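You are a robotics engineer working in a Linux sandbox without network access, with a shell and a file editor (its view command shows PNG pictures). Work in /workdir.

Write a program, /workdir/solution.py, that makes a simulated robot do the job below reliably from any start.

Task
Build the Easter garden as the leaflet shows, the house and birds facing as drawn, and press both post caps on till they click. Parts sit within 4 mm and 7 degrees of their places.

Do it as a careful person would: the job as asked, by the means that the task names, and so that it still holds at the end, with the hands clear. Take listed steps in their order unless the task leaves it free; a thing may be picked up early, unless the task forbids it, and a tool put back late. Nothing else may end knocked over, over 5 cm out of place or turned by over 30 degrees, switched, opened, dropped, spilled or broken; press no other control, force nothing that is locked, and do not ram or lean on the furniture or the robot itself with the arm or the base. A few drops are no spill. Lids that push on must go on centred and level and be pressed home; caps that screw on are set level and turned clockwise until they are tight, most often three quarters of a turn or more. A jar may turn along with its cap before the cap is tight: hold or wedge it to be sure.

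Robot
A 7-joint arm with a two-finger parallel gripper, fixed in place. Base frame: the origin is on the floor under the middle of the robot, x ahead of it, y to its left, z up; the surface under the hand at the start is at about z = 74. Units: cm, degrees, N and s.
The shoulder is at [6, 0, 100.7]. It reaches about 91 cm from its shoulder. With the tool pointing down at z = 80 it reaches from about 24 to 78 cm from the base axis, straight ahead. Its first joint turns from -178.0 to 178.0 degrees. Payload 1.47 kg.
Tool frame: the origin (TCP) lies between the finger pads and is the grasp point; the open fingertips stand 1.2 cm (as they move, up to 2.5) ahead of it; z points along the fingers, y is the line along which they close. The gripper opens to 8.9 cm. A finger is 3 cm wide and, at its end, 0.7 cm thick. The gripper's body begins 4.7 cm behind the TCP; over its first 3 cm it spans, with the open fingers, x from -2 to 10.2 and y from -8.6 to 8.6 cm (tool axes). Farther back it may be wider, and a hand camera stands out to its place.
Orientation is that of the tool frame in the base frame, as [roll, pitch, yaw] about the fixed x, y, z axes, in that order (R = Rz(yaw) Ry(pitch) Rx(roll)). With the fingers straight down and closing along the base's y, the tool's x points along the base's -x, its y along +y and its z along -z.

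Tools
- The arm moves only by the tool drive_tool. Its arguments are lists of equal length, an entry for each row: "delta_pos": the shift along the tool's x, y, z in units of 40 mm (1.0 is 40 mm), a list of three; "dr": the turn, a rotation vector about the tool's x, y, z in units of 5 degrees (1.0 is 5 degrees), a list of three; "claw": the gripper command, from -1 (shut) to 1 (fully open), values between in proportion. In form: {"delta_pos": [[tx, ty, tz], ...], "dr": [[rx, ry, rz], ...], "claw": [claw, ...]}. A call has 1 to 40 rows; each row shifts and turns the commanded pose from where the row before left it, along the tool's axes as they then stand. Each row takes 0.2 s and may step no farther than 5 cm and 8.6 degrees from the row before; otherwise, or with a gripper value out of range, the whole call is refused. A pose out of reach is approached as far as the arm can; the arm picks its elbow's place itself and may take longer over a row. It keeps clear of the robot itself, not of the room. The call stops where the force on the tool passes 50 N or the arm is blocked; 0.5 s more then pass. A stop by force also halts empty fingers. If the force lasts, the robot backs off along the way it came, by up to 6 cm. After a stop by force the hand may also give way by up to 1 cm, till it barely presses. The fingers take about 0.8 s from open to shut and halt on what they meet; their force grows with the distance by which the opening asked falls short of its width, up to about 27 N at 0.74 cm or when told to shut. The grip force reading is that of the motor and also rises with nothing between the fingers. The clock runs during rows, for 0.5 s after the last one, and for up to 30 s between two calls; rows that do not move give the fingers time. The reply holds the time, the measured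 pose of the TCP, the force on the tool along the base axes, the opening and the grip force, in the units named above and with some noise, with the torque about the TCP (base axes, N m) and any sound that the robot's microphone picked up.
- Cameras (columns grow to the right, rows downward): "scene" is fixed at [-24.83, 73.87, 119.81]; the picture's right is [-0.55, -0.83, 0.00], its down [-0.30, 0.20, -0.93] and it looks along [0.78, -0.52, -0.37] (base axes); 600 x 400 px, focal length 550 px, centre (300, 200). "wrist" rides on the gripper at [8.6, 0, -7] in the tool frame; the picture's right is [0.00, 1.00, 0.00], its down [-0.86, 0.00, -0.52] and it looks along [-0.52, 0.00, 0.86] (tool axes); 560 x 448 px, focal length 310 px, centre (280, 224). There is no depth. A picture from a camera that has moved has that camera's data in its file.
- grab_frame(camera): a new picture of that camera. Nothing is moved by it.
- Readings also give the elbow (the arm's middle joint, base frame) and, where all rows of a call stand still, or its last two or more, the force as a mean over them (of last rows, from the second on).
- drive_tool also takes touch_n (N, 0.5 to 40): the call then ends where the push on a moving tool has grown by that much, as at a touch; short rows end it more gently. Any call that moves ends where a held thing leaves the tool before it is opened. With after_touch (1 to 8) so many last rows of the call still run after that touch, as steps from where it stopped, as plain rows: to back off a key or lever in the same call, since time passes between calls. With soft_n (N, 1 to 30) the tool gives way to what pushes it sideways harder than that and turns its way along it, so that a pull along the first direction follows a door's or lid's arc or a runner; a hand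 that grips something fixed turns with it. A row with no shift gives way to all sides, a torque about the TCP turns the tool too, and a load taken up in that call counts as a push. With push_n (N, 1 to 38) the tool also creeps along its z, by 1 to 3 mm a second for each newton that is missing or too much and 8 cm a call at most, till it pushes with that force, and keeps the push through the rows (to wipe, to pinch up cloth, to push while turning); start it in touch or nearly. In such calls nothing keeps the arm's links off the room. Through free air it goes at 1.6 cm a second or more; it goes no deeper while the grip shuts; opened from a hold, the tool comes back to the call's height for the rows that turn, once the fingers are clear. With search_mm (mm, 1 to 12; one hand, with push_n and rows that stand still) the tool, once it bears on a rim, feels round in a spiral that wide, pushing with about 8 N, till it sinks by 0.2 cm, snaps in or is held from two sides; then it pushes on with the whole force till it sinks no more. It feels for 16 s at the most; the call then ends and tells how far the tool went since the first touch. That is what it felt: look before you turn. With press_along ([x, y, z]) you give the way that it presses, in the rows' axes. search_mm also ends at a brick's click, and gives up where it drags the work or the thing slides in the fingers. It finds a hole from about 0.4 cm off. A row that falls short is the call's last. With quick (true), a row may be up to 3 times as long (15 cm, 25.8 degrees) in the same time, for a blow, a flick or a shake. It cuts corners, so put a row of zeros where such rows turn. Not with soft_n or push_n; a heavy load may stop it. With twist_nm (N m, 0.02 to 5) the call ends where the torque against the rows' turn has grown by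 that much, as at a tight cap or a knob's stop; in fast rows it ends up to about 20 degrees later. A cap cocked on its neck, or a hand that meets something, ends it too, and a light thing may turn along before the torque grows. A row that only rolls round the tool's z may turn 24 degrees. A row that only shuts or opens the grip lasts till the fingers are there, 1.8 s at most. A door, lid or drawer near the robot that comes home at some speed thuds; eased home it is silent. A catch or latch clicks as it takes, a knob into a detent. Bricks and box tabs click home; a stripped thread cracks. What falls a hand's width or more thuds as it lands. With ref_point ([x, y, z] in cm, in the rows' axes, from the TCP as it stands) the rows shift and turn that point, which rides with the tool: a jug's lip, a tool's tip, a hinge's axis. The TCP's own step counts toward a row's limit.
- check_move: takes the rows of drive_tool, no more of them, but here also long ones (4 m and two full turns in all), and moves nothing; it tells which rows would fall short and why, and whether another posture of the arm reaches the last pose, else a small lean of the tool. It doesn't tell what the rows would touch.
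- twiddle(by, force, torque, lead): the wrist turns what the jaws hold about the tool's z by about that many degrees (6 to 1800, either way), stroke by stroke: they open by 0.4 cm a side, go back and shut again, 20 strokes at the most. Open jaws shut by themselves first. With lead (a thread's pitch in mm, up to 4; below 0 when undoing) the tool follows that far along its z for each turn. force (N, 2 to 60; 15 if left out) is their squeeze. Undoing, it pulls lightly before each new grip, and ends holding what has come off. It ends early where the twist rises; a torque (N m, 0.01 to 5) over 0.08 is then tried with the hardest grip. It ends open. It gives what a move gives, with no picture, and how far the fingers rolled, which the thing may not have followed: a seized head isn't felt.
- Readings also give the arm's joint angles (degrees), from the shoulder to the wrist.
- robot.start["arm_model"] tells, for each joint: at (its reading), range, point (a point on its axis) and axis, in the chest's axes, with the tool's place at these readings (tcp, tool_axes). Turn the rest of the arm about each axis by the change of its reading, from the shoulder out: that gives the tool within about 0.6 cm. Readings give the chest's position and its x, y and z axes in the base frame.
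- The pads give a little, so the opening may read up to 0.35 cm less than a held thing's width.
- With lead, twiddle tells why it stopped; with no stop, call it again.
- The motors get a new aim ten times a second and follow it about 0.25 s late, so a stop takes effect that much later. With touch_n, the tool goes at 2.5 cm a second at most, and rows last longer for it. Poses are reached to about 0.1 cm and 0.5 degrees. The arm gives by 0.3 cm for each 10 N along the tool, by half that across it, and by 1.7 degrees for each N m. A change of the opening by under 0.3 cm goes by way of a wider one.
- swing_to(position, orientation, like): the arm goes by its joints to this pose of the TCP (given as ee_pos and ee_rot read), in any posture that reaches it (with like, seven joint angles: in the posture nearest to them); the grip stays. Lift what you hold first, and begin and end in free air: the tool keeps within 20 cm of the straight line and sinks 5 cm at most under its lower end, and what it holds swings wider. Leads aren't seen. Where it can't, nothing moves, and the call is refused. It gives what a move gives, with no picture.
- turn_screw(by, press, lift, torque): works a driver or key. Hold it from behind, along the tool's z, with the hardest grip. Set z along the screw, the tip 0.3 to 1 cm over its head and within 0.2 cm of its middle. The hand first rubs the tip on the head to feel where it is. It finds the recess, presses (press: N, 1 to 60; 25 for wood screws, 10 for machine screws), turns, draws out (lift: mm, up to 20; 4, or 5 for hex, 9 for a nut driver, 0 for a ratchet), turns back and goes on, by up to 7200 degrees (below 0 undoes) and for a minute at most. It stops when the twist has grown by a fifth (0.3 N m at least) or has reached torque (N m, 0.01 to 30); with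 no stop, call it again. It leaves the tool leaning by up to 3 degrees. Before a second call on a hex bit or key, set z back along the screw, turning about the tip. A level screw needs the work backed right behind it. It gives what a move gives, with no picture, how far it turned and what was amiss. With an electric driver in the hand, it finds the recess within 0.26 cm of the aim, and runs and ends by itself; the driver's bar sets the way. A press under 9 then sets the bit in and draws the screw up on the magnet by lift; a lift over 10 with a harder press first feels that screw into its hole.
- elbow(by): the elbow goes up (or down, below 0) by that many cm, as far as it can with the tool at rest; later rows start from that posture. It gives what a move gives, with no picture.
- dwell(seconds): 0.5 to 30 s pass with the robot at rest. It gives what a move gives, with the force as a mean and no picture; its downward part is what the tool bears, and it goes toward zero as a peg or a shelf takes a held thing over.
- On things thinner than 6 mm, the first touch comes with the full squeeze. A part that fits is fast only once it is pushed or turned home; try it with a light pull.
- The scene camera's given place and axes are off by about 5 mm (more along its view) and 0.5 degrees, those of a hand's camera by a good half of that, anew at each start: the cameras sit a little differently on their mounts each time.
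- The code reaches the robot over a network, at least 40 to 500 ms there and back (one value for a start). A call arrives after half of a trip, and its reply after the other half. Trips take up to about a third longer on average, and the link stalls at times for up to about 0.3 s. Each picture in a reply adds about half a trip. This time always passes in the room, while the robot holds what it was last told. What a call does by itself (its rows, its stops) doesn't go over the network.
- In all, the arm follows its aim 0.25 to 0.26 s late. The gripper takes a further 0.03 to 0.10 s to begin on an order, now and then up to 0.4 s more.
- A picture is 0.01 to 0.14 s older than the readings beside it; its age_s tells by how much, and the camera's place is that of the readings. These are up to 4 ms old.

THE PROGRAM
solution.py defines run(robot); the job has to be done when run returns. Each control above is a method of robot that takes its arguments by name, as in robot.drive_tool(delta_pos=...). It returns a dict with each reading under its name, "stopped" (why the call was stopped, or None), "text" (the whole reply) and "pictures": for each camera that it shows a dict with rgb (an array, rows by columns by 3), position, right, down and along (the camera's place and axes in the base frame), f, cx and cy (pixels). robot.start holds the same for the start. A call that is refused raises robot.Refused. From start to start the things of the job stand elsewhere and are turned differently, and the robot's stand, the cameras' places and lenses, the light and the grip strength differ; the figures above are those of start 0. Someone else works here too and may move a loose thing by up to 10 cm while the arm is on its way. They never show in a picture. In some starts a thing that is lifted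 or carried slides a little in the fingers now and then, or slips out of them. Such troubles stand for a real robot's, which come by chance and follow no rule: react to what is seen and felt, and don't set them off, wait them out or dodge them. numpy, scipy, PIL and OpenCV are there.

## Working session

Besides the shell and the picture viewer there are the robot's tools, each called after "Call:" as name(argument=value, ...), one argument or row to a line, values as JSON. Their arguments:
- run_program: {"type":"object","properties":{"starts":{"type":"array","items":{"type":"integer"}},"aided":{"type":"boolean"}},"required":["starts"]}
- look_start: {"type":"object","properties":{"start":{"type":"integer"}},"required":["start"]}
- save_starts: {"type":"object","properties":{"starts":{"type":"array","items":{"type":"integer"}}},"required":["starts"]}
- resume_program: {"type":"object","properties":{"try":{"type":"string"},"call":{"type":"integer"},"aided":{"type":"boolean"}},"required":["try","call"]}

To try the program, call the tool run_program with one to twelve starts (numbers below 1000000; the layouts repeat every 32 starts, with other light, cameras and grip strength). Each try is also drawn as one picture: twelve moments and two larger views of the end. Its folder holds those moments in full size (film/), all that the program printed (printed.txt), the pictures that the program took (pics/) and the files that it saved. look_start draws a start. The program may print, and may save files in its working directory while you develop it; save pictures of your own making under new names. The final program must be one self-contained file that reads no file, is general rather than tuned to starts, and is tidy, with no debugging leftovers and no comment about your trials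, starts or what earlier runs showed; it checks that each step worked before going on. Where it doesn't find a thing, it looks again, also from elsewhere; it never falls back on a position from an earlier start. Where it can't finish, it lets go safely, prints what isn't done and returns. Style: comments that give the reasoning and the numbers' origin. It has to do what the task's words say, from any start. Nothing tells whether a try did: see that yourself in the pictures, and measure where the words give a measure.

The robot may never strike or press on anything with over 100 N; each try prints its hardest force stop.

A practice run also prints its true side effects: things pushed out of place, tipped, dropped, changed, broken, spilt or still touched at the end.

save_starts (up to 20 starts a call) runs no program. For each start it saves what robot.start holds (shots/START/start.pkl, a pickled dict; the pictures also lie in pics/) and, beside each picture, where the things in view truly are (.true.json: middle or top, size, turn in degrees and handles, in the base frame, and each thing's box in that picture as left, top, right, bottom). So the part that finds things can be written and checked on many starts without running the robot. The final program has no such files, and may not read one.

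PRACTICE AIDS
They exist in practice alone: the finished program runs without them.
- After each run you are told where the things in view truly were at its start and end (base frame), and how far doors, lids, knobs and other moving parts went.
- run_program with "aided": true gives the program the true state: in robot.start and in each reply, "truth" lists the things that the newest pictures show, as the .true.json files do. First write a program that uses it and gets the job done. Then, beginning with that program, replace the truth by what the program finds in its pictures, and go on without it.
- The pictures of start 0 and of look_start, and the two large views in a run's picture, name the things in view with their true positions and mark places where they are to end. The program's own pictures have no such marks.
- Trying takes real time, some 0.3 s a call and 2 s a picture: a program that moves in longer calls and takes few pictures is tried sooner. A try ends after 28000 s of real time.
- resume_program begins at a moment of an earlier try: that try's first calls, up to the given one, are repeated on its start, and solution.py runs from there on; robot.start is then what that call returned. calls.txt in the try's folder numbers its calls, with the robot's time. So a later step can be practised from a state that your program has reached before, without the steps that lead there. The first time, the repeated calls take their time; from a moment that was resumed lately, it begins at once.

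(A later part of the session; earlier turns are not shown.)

```bash
cd /workdir; mkdir -p dev; cat > dev/base0.py <<'EOF'
import numpy as np, cv2, json, time, pickle, os, sys
from scipy.spatial.transform import Rotation as Rot

def Rm(e): return Rot.from_euler('xyz', e, degrees=True).as_matrix()
def unit(v):
    v=np.asarray(v,float); return v/np.linalg.norm(v)
CAM_P=np.array([8.6,0,-7.0])
CAM_R=np.array([[0,1,0],[-0.8559,0,-0.5172],[-0.5172,0,0.8559]]).T
class Arm:
    def __init__(s,robot):
        s.r=robot; s.last=robot.start; s.claw=1.0
        s.p=np.array(robot.start['ee_pos'],float); s.R=Rm(robot.start['ee_rot'])
    def rows(s,p0,R0,p1,R1,step=4.0,turn=8.0):
        rv=Rot.from_matrix(R0.T@R1).as_rotvec()
        n=max(1,int(np.ceil(max(np.linalg.norm(p1-p0)/step,np.degrees(np.linalg.norm(rv))/turn))))
        D=[];A=[];R=R0
        for i in range(n):
            D.append((R.T@(p1-p0)/n/4).tolist()); A.append((np.degrees(rv)/n/5).tolist())
            R=R@Rot.from_rotvec(rv/n).as_matrix()
        return D,A
    def go(s,p,R=None,claw=None,step=4.0,**kw):
        R=s.R if R is None else R
        if claw is not None: s.claw=claw
        p=np.asarray(p,float)
        D,A=s.rows(s.p,s.R,p,R,step)
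        for i in range(0,len(D),40):
            o=s.r.drive_tool(delta_pos=D[i:i+40],dr=A[i:i+40],claw=[s.claw]*len(D[i:i+40]),**kw)
        s.last=o; s.p=np.array(o['ee_pos'],float); s.R=Rm(o['ee_rot'])
        print('go',np.round(p,2),'->',o['ee_pos'],o['ee_rot'],o['stopped'],o['time'],list(o['pictures']))
        return o
    def look(s,c,along,down):
        along=unit(along); right=unit(np.cross(down,along)); down=np.cross(along,right)
        R=np.array([right,down,along]).T@CAM_R.T
        R=Rot.from_matrix(R).as_matrix()
        return s.go(np.asarray(c)-R@CAM_P,R)
EOF
cat dev/base0.py > solution.py; cat >> solution.py <<'EOF'
def run(robot):
    print(os.getcwd(), os.listdir('.'), os.path.exists('/workdir/dev'), dir(robot))
    a=Arm(robot)
    o=a.go(a.p+[0,0,3]); print(o['text']); print(o.keys())
    n=unit([0.8,0,-0.6]); up=np.array([0.6,0,0.8])
    c0=np.array([73,-20,86.])
    a.look(c0-n*32,n,up); o=robot.grab_frame(camera='wrist'); print(o['text'])
    for u in (7,-1,-7):
        for y in (-35,-27,-19,-11,-3)[::(1 if u!=-1 else -1)]:
            c=c0+up*(u+4); c[1]=y
            a.look(c-n*21,n,up); robot.grab_frame(camera='wrist')
    print(o.get('truth'))
EOF
```

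```text
(no output)
```

Call:
run_program(
  starts=[1],
  aided=true,
)

```text
start 1: the program ran to its end; ended at 25 s after 33 calls; force stops 0; side effects: none; picture: runs/004_start1/film.png
truly, at the start (base frame, cm): fence picket middle [57.0, 13.5, 78.6], turned -90.0 degrees; fence picket middle [57.0, 8.5, 78.6], turned -90.0 degrees; fence picket middle [57.0, 3.5, 78.6], turned -90.0 degrees; fence picket middle [50.0, 13.5, 78.6], turned -90.0 degrees; fence picket middle [50.0, 8.5, 78.6], turned -90.0 degrees; fence picket middle [50.0, 3.5, 78.6], turned -90.0 degrees; fence post middle [42.5, 11.0, 78.0], turned -90.0 degrees; fence post middle [42.5, 4.5, 78.0], turned -90.0 degrees; fence rail middle [36.0, -17.0, 75.8], turned -90.0 degrees; hen house middle [39.2, -44.1, 77.6], turned -14.0 degrees; hen house roof middle [30.7, -37.2, 76.0], turned -72.0 degrees; wooden tulip middle [49.3, -55.0, 75.3], turned -91.0 degrees; wooden tulip middle [60.2, -43.1, 75.3], turned 19.0 degrees; wooden tulip middle [29.7, -31.4, 75.0], turned -121.0 degrees; wooden hen middle [40.2, -28.0, 77.7], turned 76.0 degrees; peg chick middle [43.7, -52.1, 77.3], turned -60.0 degrees
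truly, at the end (base frame, cm): fence picket middle [57.0, 13.5, 78.6], turned -90.0 degrees; fence picket middle [57.0, 8.5, 78.6], turned -90.0 degrees; fence picket middle [57.0, 3.5, 78.6], turned -90.0 degrees; fence picket middle [50.0, 13.5, 78.6], turned -90.0 degrees; fence picket middle [50.0, 8.5, 78.6], turned -90.0 degrees; fence picket middle [50.0, 3.5, 78.6], turned -90.0 degrees; fence post middle [42.5, 11.0, 78.0], turned -90.0 degrees; fence post middle [42.5, 4.5, 78.0], turned -90.0 degrees; fence rail middle [36.0, -17.0, 75.8], turned -90.0 degrees; hen house middle [39.2, -44.1, 77.6], turned -14.0 degrees; hen house roof middle [30.7, -37.2, 76.0], turned -72.0 degrees; wooden tulip middle [49.3, -55.0, 75.3], turned -91.0 degrees; wooden tulip middle [60.2, -43.1, 75.3], turned 19.0 degrees; wooden tulip middle [29.7, -31.4, 75.0], turned -121.0 degrees; wooden hen middle [40.2, -28.0, 77.7], turned 76.0 degrees; peg chick middle [43.7, -52.1, 77.3], turned -60.0 degrees
9.9] None 18.8 []
go [ 65.   -27.    92.93] -> [65.0, -27.06, 92.86] [-179.6, 21.9, -180.0] None 20.6 []
go [ 65.   -19.    92.93] -> [64.94, -19.01, 92.91] [179.9, 22.1, -179.7] None 22.0 []
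go [ 65.   -11.    92.93] -> [65.07, -10.92, 92.94] [180.0, 21.8, 179.9] None 23.4 []
go [65.   -3.   92.93] -> [65.05, -3.02, 93.05] [180.0, 21.8, 179.9] None 24.6 []
[{'name': 'fence picket', 'centre': [57.0, 13.5, 78.6], 'size': [1.8, 0.5, 7.8], 'yaw': -90.0, 'tilt': 0, 'foot_top_z': [74.7, 82.5]}, {'name': 'fence picket', 'centre': [57.0, 8.5, 78.6], 'size': [1.8, 0.5, 7.8], 'yaw': -90.0, 'tilt': 0, 'foot_top_z': [74.7, 82.5]}, {'name': 'fence picket', 'centre': [57.0, 3.5, 78.6], 'size': [1.8, 0.5, 7.8], 'yaw': -90.0, 'tilt': 0, 'foot_top_z': [74.7, 82.5]}, {'name': 'fence picket', 'centre': [50.0, 13.5, 78.6], 'size': [1.8, 0.5, 7.8], 'yaw': -90.0, 'tilt': 0, 'foot_top_z': [74.7, 82.5]}, {'name': 'fence picket', 'centre': [50.0, 8.5, 78.6], 'size': [1.8, 0.5, 7.8], 'yaw': -90.0, 'tilt': 0, 'foot_top_z': [74.7, 82.5]}, {'name': 'fence picket', 'centre': [50.0, 3.5, 78.6], 'size': [1.8, 0.5, 7.8], 'yaw': -90.0, 'tilt': 0, 'foot_top_z': [74.7, 82.5]}, {'name': 'fence post', 'centre': [42.5, 11.0, 78.0], 'size': [1.6, 1.6, 6.5], 'yaw': -90.0, 'tilt': 0, 'foot_top_z': [74.8, 81.3]}, {'name': 'fence post', 'centre': [42.5, 4.5, 78.0], 'size': [1.6, 1.6, 6.5], 'yaw': -90.0, 'tilt': 0, 'foot_top_z': [74.8, 81.3]}, {'name': 'fence rail', 'centre': [36.0, -17.0, 75.8], 'size': [26.0, 1.7, 0.8], 'yaw': -90.0, 'tilt': 0, 'foot_top_z': [75.4, 76.2]}, {'name': 'hen house', 'centre': [39.2, -44.1, 77.6], 'size': [4.8, 4.0, 6.8], 'yaw': -14.0, 'tilt': 36, 'foot_top_z': [73.7, 81.6]}, {'name': 'hen house roof', 'centre': [30.7, -37.2, 76.0], 'size': [6.2, 4.8, 2.8], 'yaw': -72.0, 'tilt': 0, 'foot_top_z': [74.6, 77.4]}, {'name': 'wooden tulip', 'centre': [49.3, -55.0, 75.3], 'size': [2.1, 2.1, 7.2], 'yaw': -91.0, 'tilt': 83, 'foot_top_z': [73.7, 77.0]}, {'name': 'wooden tulip', 'centre':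 [60.2, -43.1, 75.3], 'size': [2.1, 2.1, 7.2], 'yaw': 19.0, 'tilt': 83, 'foot_top_z': [73.7, 77.0]}, {'name': 'wooden tulip', 'centre': [29.7, -31.4, 75.0], 'size': [2.1, 2.1, 7.2], 'yaw': -121.0, 'tilt': 89, 'foot_top_z': [73.7, 76.3]}, {'name': 'wooden hen', 'centre': [40.2, -28.0, 77.7], 'size': [4.9, 2.4, 6.2], 'yaw': 76.0, 'tilt': 0, 'foot_top_z': [74.6, 80.8]}, {'name': 'peg chick', 'centre': [43.7, -52.1, 77.3], 'size': [2.8, 3.2, 5.4], 'yaw': -60.0, 'tilt': 0, 'foot_top_z': [74.6, 80.0]}]
```

```bash
cd /workdir; ls -R runs/004_start1; cat runs/004_start1/printed.txt | head -50; cat runs/004_start1/calls.txt | head; cat runs/004_start1/pics/*wrist.json | head -c 1500
```

```text
runs/004_start1:
calls.txt
film
film.png
pics
printed.txt
solution.py

runs/004_start1/film:
00_0s.png
01_0s.png
02_6s.png
03_6s.png
04_12s.png
05_12s.png
06_18s.png
07_18s.png
08_23s.png
09_23s.png
10_25s.png
11_25s.png

runs/004_start1/pics:
000_scene.json
000_scene.png
000_wrist.json
000_wrist.png
003_wrist.json
003_wrist.png
005_wrist.json
005_wrist.png
008_wrist.json
008_wrist.png
010_wrist.json
010_wrist.png
012_wrist.json
012_wrist.png
014_wrist.json
014_wrist.png
017_wrist.json
017_wrist.png
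019_wrist.json
019_wrist.png
021_wrist.json
021_wrist.png
023_wrist.json
023_wrist.png
026_wrist.json
026_wrist.png
028_wrist.json
028_wrist.png
030_wrist.json
030_wrist.png
032_wrist.json
032_wrist.png
035_wrist.json
035_wrist.png
037_wrist.json
037_wrist.png
/workdir/runs/004_start1 ['.link', 'solution.py', 'printed.txt', 'pics'] True ['Refused', '__class__', '__delattr__', '__dict__', '__dir__', '__doc__', '__eq__', '__firstlineno__', '__format__', '__ge__', '__getattr__', '__getattribute__', '__getstate__', '__gt__', '__hash__', '__init__', '__init_subclass__', '__le__', '__lt__', '__module__', '__ne__', '__new__', '__reduce__', '__reduce_ex__', '__repr__', '__setattr__', '__sizeof__', '__static_attributes__', '__str__', '__subclasshook__', '__weakref__', '_answer', '_n', 'start']
go [ 47.89 -18.59 105.93] -> [47.84, -18.57, 105.91] [180.0, 0.0, -179.9] None 0.8 []
time: 0.8
ee_pos: [47.84, -18.57, 105.91]
ee_rot: [180.0, 0.0, -179.9]
force: [-0.2, -0.1, 0.1]
torque: [0.02, 0.02, 0.01]
finger_gap: 8.89
grasp_force: 0.1
joint angles: [-25.6, -4.3, 1.5, 106.5, 0.1, 77.7, 155.9]
elbow: [8.65, -1.22, 130.35]
joints allow a turn about the tool's z of: [20.0, -330.0]
chest position: [0.01, -0.01, 100.68]
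chest axes: [[1.0, 0.0, -0.0001], [0.0, 1.0, 0.0], [0.0001, 0.0, 1.0]]
dict_keys(['stopped', 'text', 'time', 'ee_pos', 'ee_rot', 'force', 'torque', 'finger_gap', 'grasp_force', 'joint angles', 'elbow', "joints allow a turn about the tool's z of", 'chest position', 'chest axes', 'truth', 'pictures'])
go [ 58.   -20.   101.93] -> [58.02, -19.97, 101.84] [179.9, 21.7, -179.9] None 2.1 []
taken
go [ 73.4  -35.   104.13] -> [73.15, -34.93, 104.18] [-179.8, 22.1, -179.9] None 4.3 []
go [ 73.4  -27.   104.13] -> [73.55, -27.06, 104.27] [179.9, 22.5, 179.8] None 5.6 []
go [ 73.4  -19.   104.13] -> [73.53, -19.11, 104.16] [179.8, 21.8, 179.6] None 7.0 []
go [ 73.4  -11.   104.13] -> [73.37, -11.19, 104.04] [-179.8, 22.0, -179.9] None 9.0 []
go [ 73.4   -3.   104.13] -> [73.32, -2.77, 104.25] [-179.8, 22.0, -179.8] None 10.4 []
go [68.6  -3.   97.73] -> [68.63, -3.04, 97.63] [179.8, 21.7, 179.9] None 12.5 []
go [ 68.6  -11.    97.73] -> [68.61, -11.08, 97.71] [179.9, 22.3, 180.0] None 13.7 []
go [ 68.6  -19.    97.73] -> [68.49, -19.01, 97.76] [-179.8, 21.9, -179.9] None 14.9 []
go [ 68.6  -27.    97.73] -> [68.7, -27.0, 97.71] [-180.0, 21.8, 180.0] None 16.2 []
go [ 68.6  -35.    97.73] -> [68.66, -34.98, 97.72] [179.8, 22.0, 179.9] None 17.6 []
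go [ 65.   -35.    92.93] -> [64.91, -34.91, 92.95] [179.8, 22.1, 179.9] None 18.8 []
go [ 65.   -27.    92.93] -> [65.0, -27.06, 92.86] [-179.6, 21.9, -180.0] None 20.6 []
go [ 65.   -19.    92.93] -> [64.94, -19.01, 92.91] [179.9, 22.1, -179.7] None 22.0 []
go [ 65.   -11.    92.93] -> [65.07, -10.92, 92.94] [180.0, 21.8, 179.9] None 23.4 []
go [65.   -3.   92.93] -> [65.05, -3.02, 93.05] [180.0, 21.8, 179.9] None 24.6 []
[{'name': 'fence picket', 'centre': [57.0, 13.5, 78.6], 'size': [1.8, 0.5, 7.8], 'yaw': -90.0, 'tilt': 0, 'foot_top_z': [74.7, 82.5]}, {'name': 'fence picket', 'centre': [57.0, 8.5, 78.6], 'size': [1.8, 0.5, 7.8], 'yaw': -90.0, 'tilt': 0, 'foot_top_z': [74.7, 82.5]}, {'name': 'fence picket', 'centre': [57.0, 3.5, 78.6], 'size': [1.8, 0.5, 7.8], 'yaw': -90.0, 'tilt': 0, 'foot_top_z': [74.7, 82.5]}, {'name': 'fence picket', 'centre': [50.0, 13.5, 78.6], 'size': [1.8, 0.5, 7.8], 'yaw': -90.0, 'tilt': 0, 'foot_top_z': [74.7, 82.5]}, {'name': 'fence picket', 'centre': [50.0, 8.5, 78.6], 'size': [1.8, 0.5, 7.8], 'yaw': -90.0, 'tilt': 0, 'foot_top_z': [74.7, 82.5]}, {'name': 'fence picket', 'centre': [50.0, 3.5, 78.6], 'size': [1.8, 0.5, 7.8], 'yaw': -90.0, 'tilt': 0, 'foot_top_z': [74.7, 82.5]}, {'name': 'fence post', 'centre': [42.5, 11.0, 78.0], 'size': [1.6, 1.6, 6.5], 'yaw': -90.0, 'tilt': 0, 'foot_top_z': [74.8, 81.3]}, {'name': 'fence post', 'centre': [42.5, 4.5, 78.0], 'size': [1.6, 1.6, 6.5], 'yaw': -90.0, 'tilt': 0, 'foot_top_z': [74.8, 81.3]}, {'name': 'fence rail', 'centre': [36.0, -17.0, 75.8], 'size': [26.0, 1.7, 0.8], 'yaw': -90.0, 'tilt': 0, 'foot_top_z': [75.4, 76.2]}, {'name': 'hen house', 'centre': [39.2, -44.1, 77.6], 'size': [4.8, 4.0, 6.8], 'yaw': -14.0, 'tilt': 36, 'foot_top_z': [73.7, 81.6]}, {'name': 'hen house roof', 'centre': [30.7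, -37.2, 76.0], 'size': [6.2, 4.8, 2.8], 'yaw': -72.0, 'tilt': 0, 'foot_top_z': [74.6, 77.4]}, {'name': 'wooden tulip', 'centre': [49.3, -55.0, 75.3], 'size': [2.1, 2.1, 7.2], 'yaw': -91.0, 'tilt': 83, 'foot_top_z': [73.7, 77.0]}, {'name': 'wooden tulip', 'centre': [60.2, -43.1, 75.3], 'size': [2.1, 2.1, 7.2], 'yaw': 19.0, 'tilt': 83, 'foot_top_z': [73.7, 77.0]}, {'name': 'wooden tulip', 'centre': [29.7, -31.4, 75.0], 'size': [2.1, 2.1, 7.2], 'yaw': -121.0, 'tilt': 89, 'foot_top_z': [73.7, 76.3]}, {'name': 'wooden hen', 'centre': [40.2, -28.0, 77.7], 'size': [4.9, 2.4, 6.2], 'yaw': 76.0, 'tilt': 0, 'foot_top_z': [74.6, 80.8]}, {'name': 'peg chick', 'centre': [43.7, -52.1, 77.3], 'size': [2.8, 3.2, 5.4], 'yaw': -60.0, 'tilt': 0, 'foot_top_z': [74.6, 80.0]}]
1 0.8 s drive_tool
2 2.1 s drive_tool
3 2.1 s grab_frame
4 4.3 s drive_tool
5 4.4 s grab_frame
6 5.6 s drive_tool
7 5.7 s grab_frame
8 7.0 s drive_tool
9 7.1 s grab_frame
10 9.0 s drive_tool
{"position": [39.23, -18.6, 109.91], "right": [-0.0019, 1.0, -0.0006], "down": [0.8567, 0.002, 0.5157], "along": [0.5157, 0.0004, -0.8567], "f": 310.3, "cx": 280.0, "cy": 224.0, "age_s": 0.034}{"position": [47.42, -19.99, 105.16], "right": [-0.0036, 1.0, 0.0007], "down": [0.6044, 0.0016, 0.7967], "along": [0.7967, 0.0033, -0.6044], "f": 310.3, "cx": 280.0, "cy": 224.0, "age_s": 0.02}{"position": [62.49, -34.94, 107.37], "right": [-0.0008, 1.0, -0.0046], "down": [0.5995, 0.0041, 0.8003], "along": [0.8003, -0.0021, -0.5995], "f": 310.3, "cx": 280.0, "cy": 224.0, "age_s": 0.026}{"position": [62.88, -27.05, 107.46], "right": [0.0021, 1.0, 0.0011], "down": [0.5944, -0.0021, 0.8041], "along": [0.8041, -0.001, -0.5944], "f": 310.3, "cx": 280.0, "cy": 224.0, "age_s": 0.022}{"position": [62.88, -19.09, 107.46], "right": [0.0045, 1.0, 0.0022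], "down": [0.6043, -0.0045, 0.7967], "along": [0.7967, -0.0022, -0.6043], "f": 310.3, "cx": 280.0, "cy": 224.0, "age_s": 0.031}{"position": [62.72, -11.19, 107.28], "right": [-0.0011, 1.0, -0.0036], "down": [0.6011, 0.0035, 0.7992], "along": [0.7992, -0.0013, -0.6011], "f": 310.3, "cx": 280.0, "cy": 224.0, "age_s": 0.03}{"position": [62.65, -2.82, 107.46], "right": [-0.0023, 1.0, -0.0033], "down": [0.601, 0.0041, 0.7992], "along": [0.7992, -0.0001, -0.601], "f": 310.3, "cx": 280.0, "cy": 224.0, "age_s": 0.04}{"position": [58.04, -3.08, 100.91], "right": [-0.0012, 1.0, 0.0031], "down": [0.6048, -0.0018, 0.7964], "along": [0.7964, 0.0028, -0.6048], "
```

```bash
cd /workdir/runs/004_start1/pics; python3 -c "
import cv2,numpy as np
L=lambda n: cv2.imread(f'{n:03d}_wrist.png')[::-1,::-1]
ims=[L(n) for n in (3,8,12,17,21,23,28,30,32)]
cv2.imwrite('/workdir/v/a.png',np.vstack([np.hstack(ims[i:i+3]) for i in range(0,9,3)]))
"
```

```text
(no output)
```

View /workdir/v/a.png

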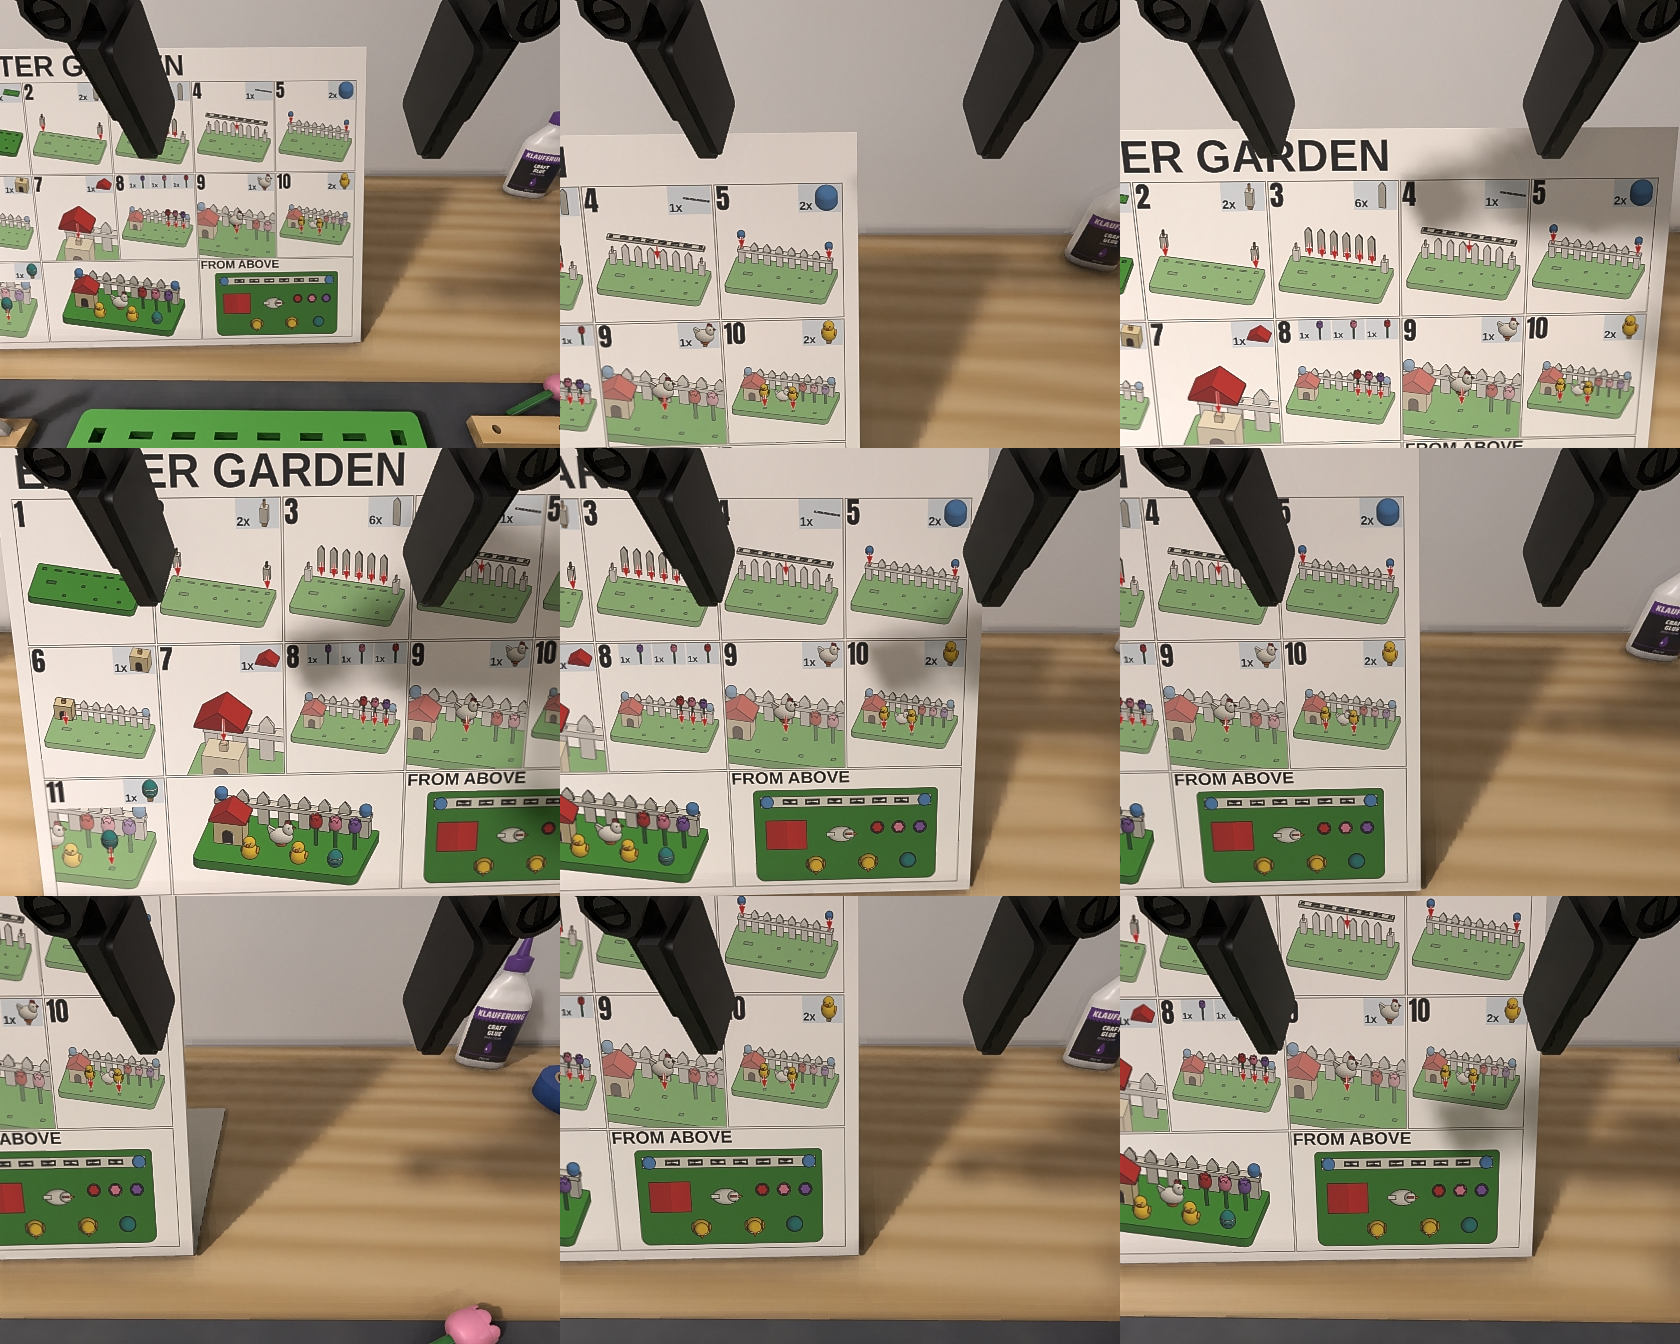

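View /workdir/runs/004_start1/film.png

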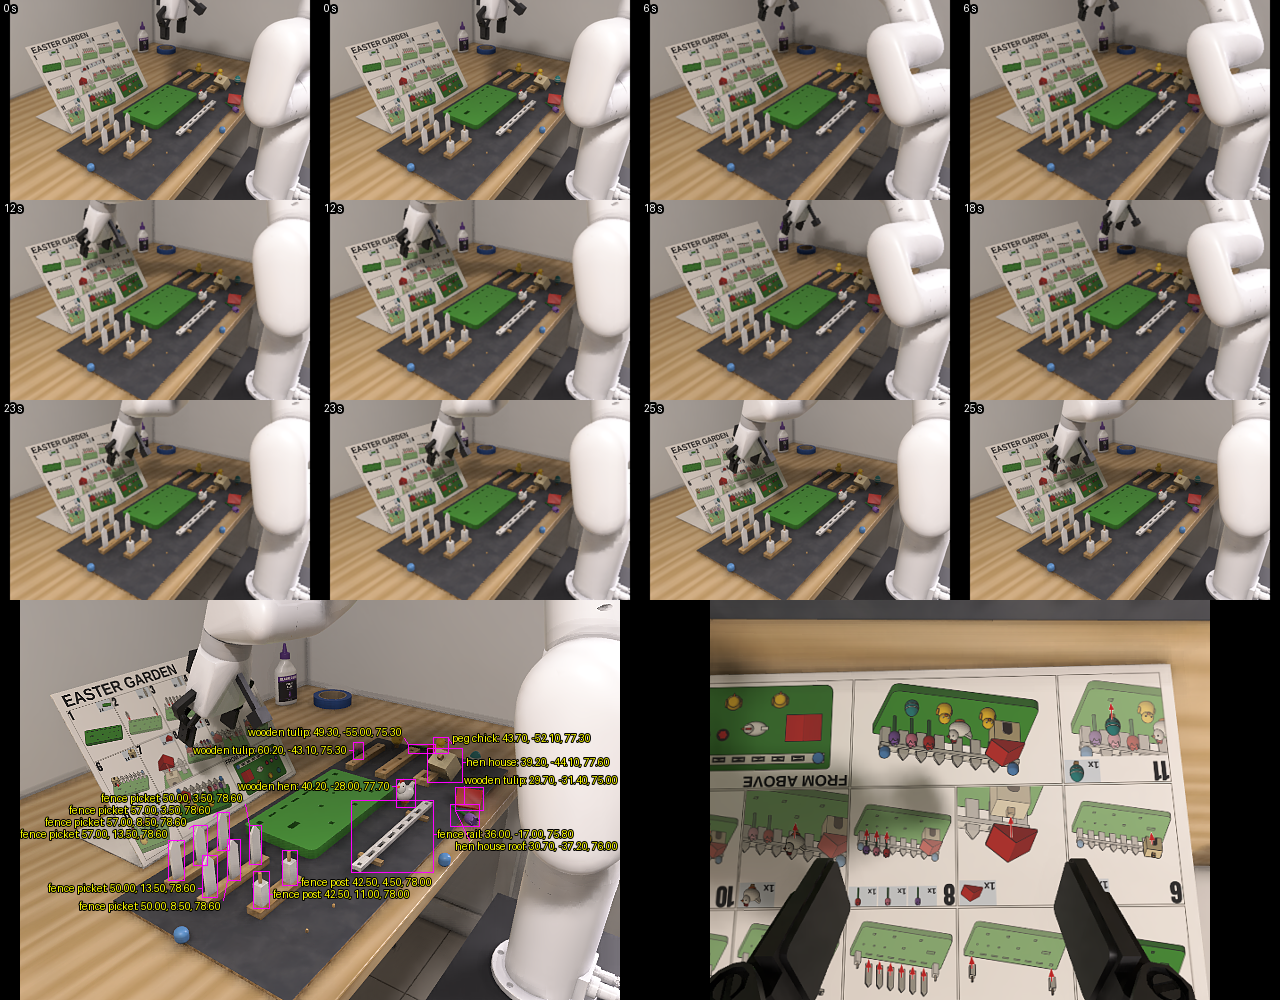

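```bash
cd /workdir/runs/004_start1/pics; python3 -c "
import cv2,numpy as np
L=lambda n: cv2.imread(f'{n:03d}_wrist.png')[::-1,::-1]
a=L(35)
b=L(32)
cv2.imwrite('/workdir/v/a.png',np.vstack([cv2.resize(a[220:370,20:420],None,fx=4,fy=4,interpolation=cv2.INTER_CUBIC),cv2.resize(b[220:370,20:420],None,fx=4,fy=4,interpolation=cv2.INTER_CUBIC)]))
ims=[cv2.imread(f'/workdir/shots/{i}/pics/000_wrist.png') for i in range(12,24)]
cv2.imwrite('/workdir/v/b.png',np.vstack([np.hstack(ims[i:i+3]) for i in range(0,12,3)]))
ims=[cv2.imread(f'/workdir/shots/{i}/pics/000_scene.png') for i in range(12,24)]
cv2.imwrite('/workdir/v/c.png',np.vstack([np.hstack(ims[i:i+3]) for i in range(0,12,3)]))
"
```

```text
(no output)
```

View /workdir/v/a.png

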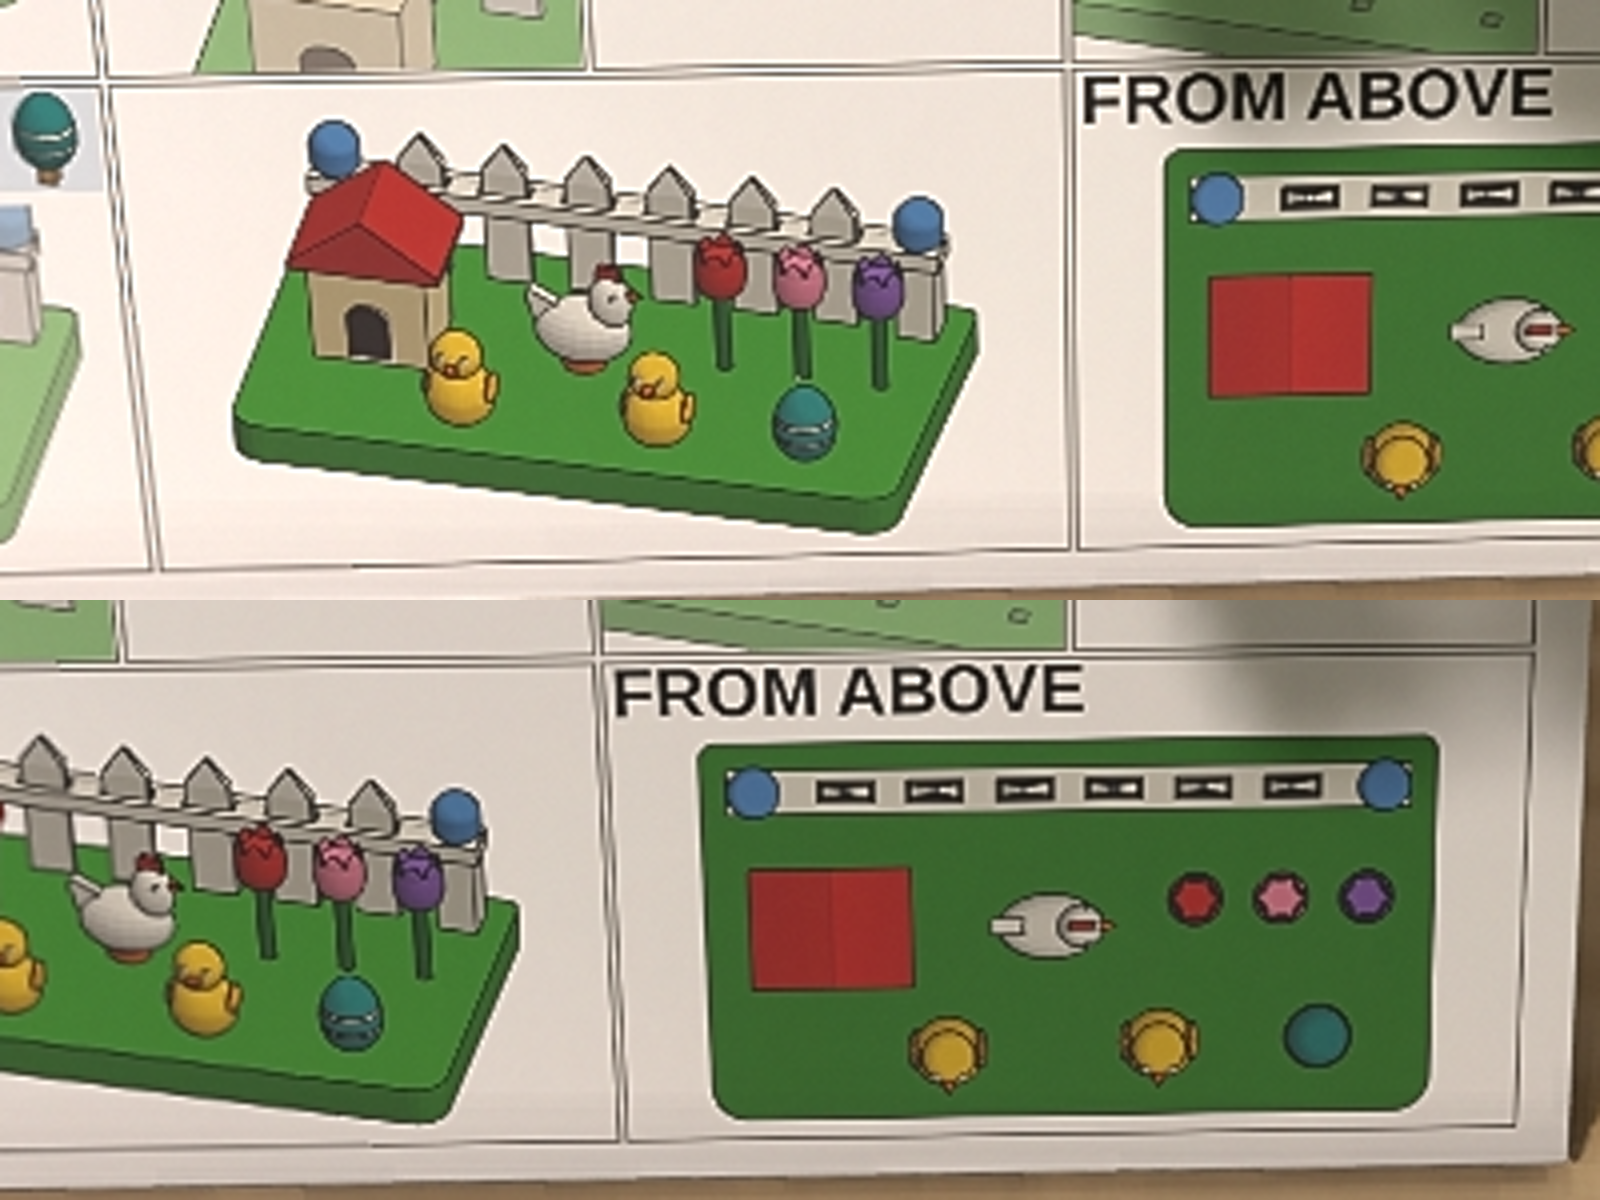

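View /workdir/v/c.png

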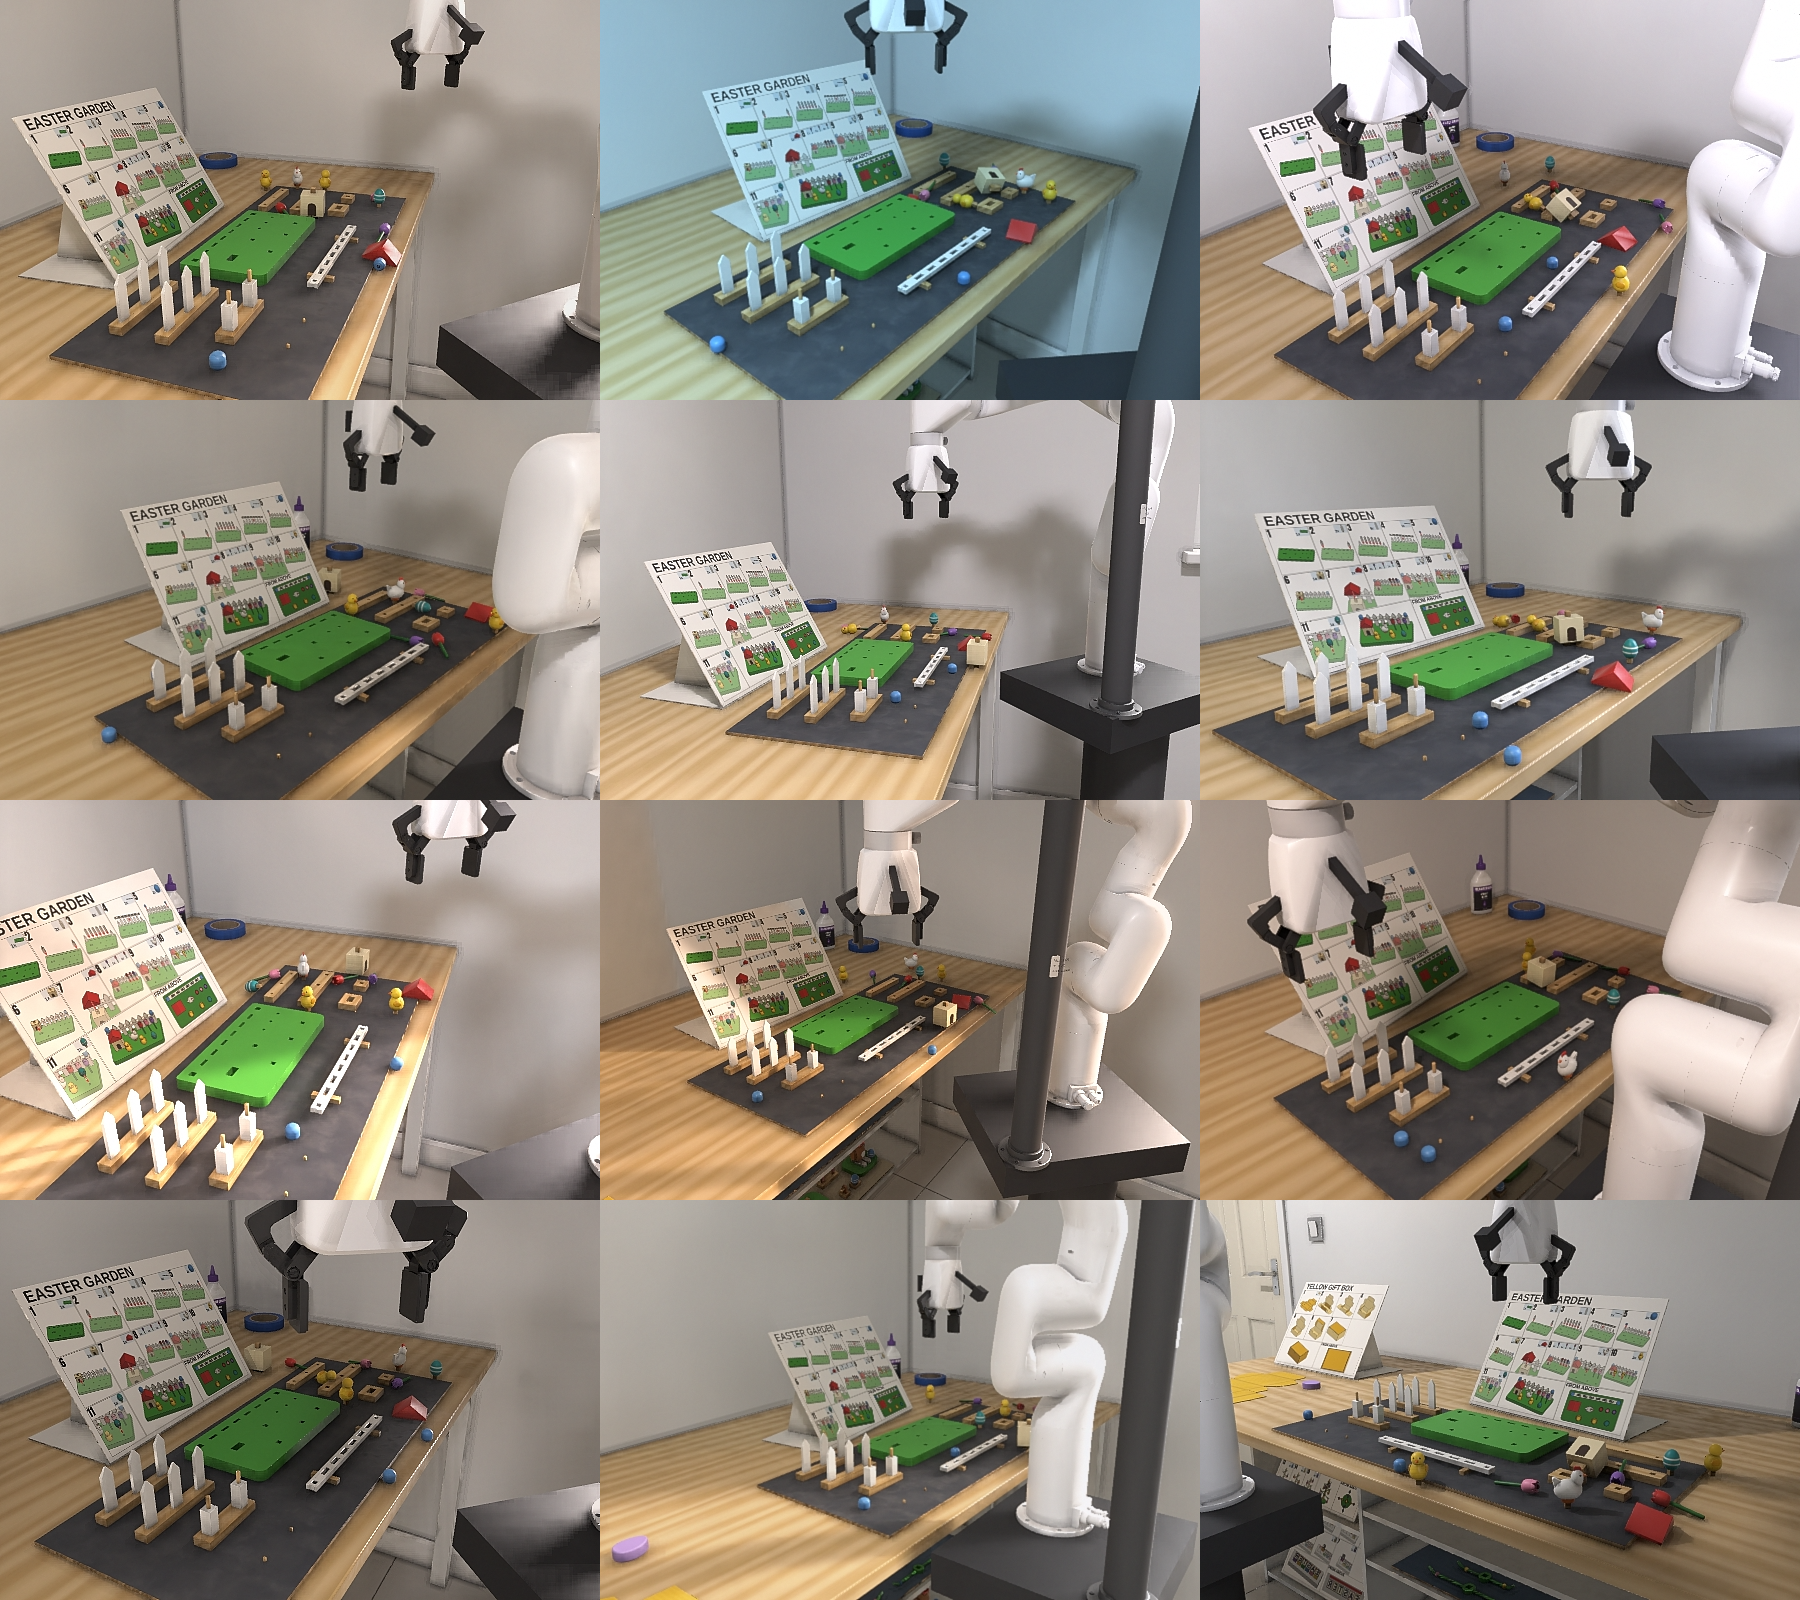

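```bash
cd /workdir; python3 -c "
import json,pickle,numpy as np
from scipy.spatial.transform import Rotation as Rot
np.set_printoptions(precision=3,suppress=True,linewidth=200)
for i in range(24):
    s=pickle.load(open(f'shots/{i}/start.pkl','rb'))
    R=Rot.from_euler('xyz',s['ee_rot'],degrees=True).as_matrix(); w=s['pictures']['wrist']; c=s['pictures']['scene']
    t=json.load(open(f'shots/{i}/pics/000_scene.true.json'))['things']
    r=[x for x in t if x['name']=='fence rail'][0]
    print(i,R.T@(w['position']-s['ee_pos']),R.T@w['along'],R.T@w['right'],w['f'],c['position'],c['f'],s['finger_gap'],r['centre'][:2],r['yaw'],s['joint angles'])
    if i>15:
        print('     ',[(x['name'][-5:],x['centre'][:2],x['tilt']) for x in t[9:]])
"
```

```text
0 [ 8.63  0.02 -6.97] [-0.517  0.001  0.856] [ 0.002  1.    -0.   ] 310.3 [-24.83  73.87 119.81] 549.5 8.86 [41.0, 24.0] -45.0 [46.4, -22.5, -1.7, 132.6, -0.7, 69.9, -135.0]
1 [ 8.66 -0.01 -6.98] [-0.516  0.     0.857] [0.002 1.    0.001] 310.3 [ -0.29  57.39 126.21] 549.5 8.89 [36.0, -17.0] -90.0 [-25.6, -4.0, 1.6, 111.1, 0.1, 72.9, 155.9]
2 [ 8.59  0.   -6.98] [-0.518  0.001  0.855] [ 0.     1.    -0.001] 310.3 [-39.5   68.26 113.  ] 549.5 8.87 [30.4, 27.6] -45.0 [43.8, -10.1, -9.7, 114.6, -1.8, 75.4, -145.2]
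3 [ 8.61 -0.   -6.97] [-0.517  0.     0.856] [ 0.001  1.    -0.   ] 310.3 [-15.31  95.4  121.42] 549.5 8.88 [36.0, -7.0] -90.0 [88.1, -36.2, -67.1, 108.0, -33.0, 88.2, -153.2]
4 [ 8.62   0.005 -6.99 ] [-0.518 -0.001  0.855] [0.    1.    0.001] 310.3 [ -0.56  90.27 124.35] 549.5 8.91 [36.0, -17.0] -90.0 [-98.4, -43.5, 58.6, 109.8, 36.2, 95.3, 135.2]
5 [ 8.61  -0.002 -7.01 ] [-0.517  0.001  0.856] [ 0.001  1.    -0.001] 310.3 [-10.13  46.57 112.16] 549.5 8.86 [36.0, -17.0] -90.0 [90.9, -33.7, -70.8, 109.6, -31.9, 83.9, -152.5]
6 [ 8.64  0.   -6.98] [-0.516 -0.001  0.857] [-0.     1.     0.001] 310.3 [-45.9   39.8  130.22] 549.5 8.88 [33.9, 24.0] -45.0 [70.7, 5.4, 0.4, 105.2, 0.0, 69.4, -108.8]
7 [ 8.62  0.01 -6.98] [-0.517 -0.001  0.856] [-0.001  1.     0.001] 310.3 [-46.18  63.33 108.68] 549.5 8.87 [33.9, 24.0] -45.0 [88.8, -12.0, 0.8, 115.0, 0.2, 77.0, -90.5]
8 [ 8.63 -0.01 -6.96] [-0.518 -0.     0.855] [-0.  1.  0.] 310.3 [-40.6   53.71 129.75] 547.8 8.88 [37.5, 20.5] -45.0 [74.0, -47.6, -55.1, 116.6, -37.4, 94.3, -153.3]
9 [ 8.64  0.01 -6.99] [-0.517  0.001  0.856] [ 0.001  1.    -0.001] 310.3 [-27.86  58.59 117.85] 540.5 8.87 [44.5, 27.6] -45.0 [80.5, -48.3, -46.4, 120.0, -32.9, 96.5, -138.6]
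10 [ 8.63  -0.025 -7.   ] [-0.517  0.001  0.856] [ 0.001  1.    -0.001] 310.3 [  7.19  93.89 139.46] 549.5 8.87 [31.0, -12.0] -90.0 [-96.9, -46.0, 63.0, 120.9, 40.0, 85.6, 133.1]
11 [ 8.63  0.03 -7.  ] [-0.516  0.     0.856] [0.001 1.    0.   ] 310.3 [-40.94  70.12 118.68] 537.6 8.88 [33.9, 24.0] -45.0 [53.0, -20.1, -43.0, 124.7, -14.4, 70.9, -163.4]
12 [ 8.62 -0.03 -6.97] [-0.517 -0.001  0.856] [-0.001  1.     0.001] 310.3 [-32.5   67.14 112.59] 533.0 8.87 [41.0, 24.0] -45.0 [82.2, -44.2, -56.0, 121.6, -35.3, 87.5, -142.7]
13 [ 8.62 -0.01 -6.99] [-0.516  0.     0.856] [-0.001  1.    -0.001] 310.3 [-40.83  40.62 126.13] 549.5 8.88 [41.0, 24.0] -45.0 [43.7, -3.0, 0.1, 98.9, 0.0, 84.1, -136.2]
14 [ 8.64 -0.03 -7.01] [-0.517  0.001  0.856] [ 0.001  1.    -0.001] 310.3 [ -3.74  67.26 125.42] 549.5 8.87 [31.0, -7.0] -90.0 [46.5, -13.2, -9.9, 116.8, -2.3, 76.2, -142.6]
15 [ 8.63   0.005 -7.01 ] [-0.516 -0.001  0.856] [-0.001  1.     0.001] 310.3 [ -7.34  64.69 120.22] 549.5 8.87 [36.0, -7.0] -90.0 [-25.5, -3.6, 1.6, 107.3, 0.1, 76.3, 156.0]
16 [ 8.64 -0.01 -6.96] [-0.517  0.001  0.856] [ 0.     1.    -0.001] 310.3 [-73.68  96.65 112.62] 549.5 8.89 [23.3, 34.6] -45.0 [40.2, -12.1, 1.4, 111.5, 0.3, 80.6, -138.4]
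      [('house', [22.3, 23.4], 0), (' roof', [33.0, 17.2], 0), ('tulip', [40.3, 9.6], 89), ('tulip', [64.6, 34.0], 89), ('tulip', [45.8, 16.8], 83), ('n hen', [65.0, 24.5], 0), ('chick', [63.4, 35.8], 102)]
17 [ 8.61  0.   -6.99] [-0.517  0.001  0.856] [ 0.     1.    -0.001] 310.3 [-46.33  48.63 105.3 ] 549.5 8.86 [33.9, 31.1] -45.0 [49.5, -10.1, -18.2, 120.1, -3.4, 69.5, -147.3]
      [('house', [54.8, 22.8], 5), (' roof', [34.1, 20.6], 9), ('tulip', [78.2, 29.9], 83), ('tulip', [76.1, 19.4], 89), ('tulip', [49.4, 10.5], 83), ('n hen', [59.7, 3.7], 0), ('chick', [72.9, 33.2], 103)]
18 [ 8.66 -0.03 -7.01] [-0.517  0.     0.856] [-0.001  1.    -0.001] 310.3 [-24.71  60.75 123.61] 543.2 8.89 [41.0, 24.0] -45.0 [68.0, -36.9, -35.5, 126.4, -20.4, 85.4, -139.9]
      [('house', [75.7, 1.7], 0), (' roof', [60.1, -4.1], 0), ('tulip', [72.3, 6.3], 83), ('tulip', [80.8, 22.7], 78), ('tulip', [70.9, 0.2], 78), ('n hen', [76.9, 14.7], 0), ('chick', [54.6, 5.3], 0)]
19 [ 8.62 -0.01 -6.98] [-0.518  0.001  0.856] [ 0.001  1.    -0.001] 310.3 [-80.76  54.07 135.05] 549.5 8.86 [33.9, 31.1] -45.0 [86.5, -20.0, 1.1, 117.9, 0.4, 82.1, -92.6]
      [('house', [39.7, 17.0], 0), (' roof', [52.1, 8.6], 0), ('tulip', [69.5, 20.9], 83), ('tulip', [49.4, 2.5], 72), ('tulip', [76.9, 29.2], 83), ('n hen', [82.7, 15.7], 0), ('chick', [76.2, 38.8], 0)]
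20 [ 8.628  0.02  -6.985] [-0.516 -0.001  0.857] [-0.001  1.     0.   ] 310.3 [-10.69  43.92 130.16] 540.2 8.89 [36.0, -22.0] -90.0 [92.8, -34.3, -59.1, 119.8, -29.4, 80.8, -136.0]
      [('house', [53.9, -42.4], 3), ('tulip', [45.4, -59.3], 83), ('tulip', [30.9, -56.1], 81), ('tulip', [57.4, -57.6], 83), ('n hen', [29.5, -17.8], 0), ('chick', [65.9, -53.2], 0), ('chick', [60.0, -45.0], 0)]
21 [ 8.59  0.   -6.99] [-0.517 -0.     0.856] [-0.001  1.    -0.   ] 310.3 [-38.94  60.11 120.08] 549.5 8.89 [33.9, 31.1] -45.0 [94.9, -6.4, 1.2, 105.0, 0.1, 81.4, -84.0]
      [('house', [75.8, 36.8], 0), (' roof', [45.1, 14.4], 0), ('tulip', [74.3, 27.7], 89), ('tulip', [71.9, 14.0], 78), ('tulip', [58.7, 9.4], 83), ('n hen', [67.4, 5.9], 0), ('chick', [63.4, 25.0], 66)]
22 [ 8.63  0.01 -6.97] [-0.518 -0.     0.855] [-0.  1.  0.] 310.3 [-25.65  82.22 117.28] 549.5 8.87 [31.0, -17.0] -90.0 [-37.9, -13.9, 9.1, 123.6, 2.3, 70.2, 150.1]
      [('house', [24.5, -29.0], 0), ('tulip', [42.8, -61.1], 83), ('tulip', [56.4, -57.0], 83), ('chick', [39.5, -46.5], 0), ('chick', [66.7, -50.7], 0), ('n egg', [40.8, -35.7], 0), ('t cap', [34.7, -14.3], 0)]
23 [ 8.62   0.025 -6.99 ] [-0.518 -0.001  0.855] [-0.001  1.     0.001] 310.3 [-27.9  -80.81 108.45] 549.5 8.88 [36.0, -17.0] -90.0 [-35.4, 1.3, -3.1, 105.3, 0.1, 73.3, 141.4]
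      [('house', [47.0, -40.9], 67), (' roof', [35.4, -56.7], 11), ('tulip', [42.7, -57.6], 78), ('tulip', [34.6, -35.5], 83), ('tulip', [47.6, -46.5], 99), ('n hen', [33.9, -45.2], 0), ('chick', [27.8, -21.9], 0)]
```

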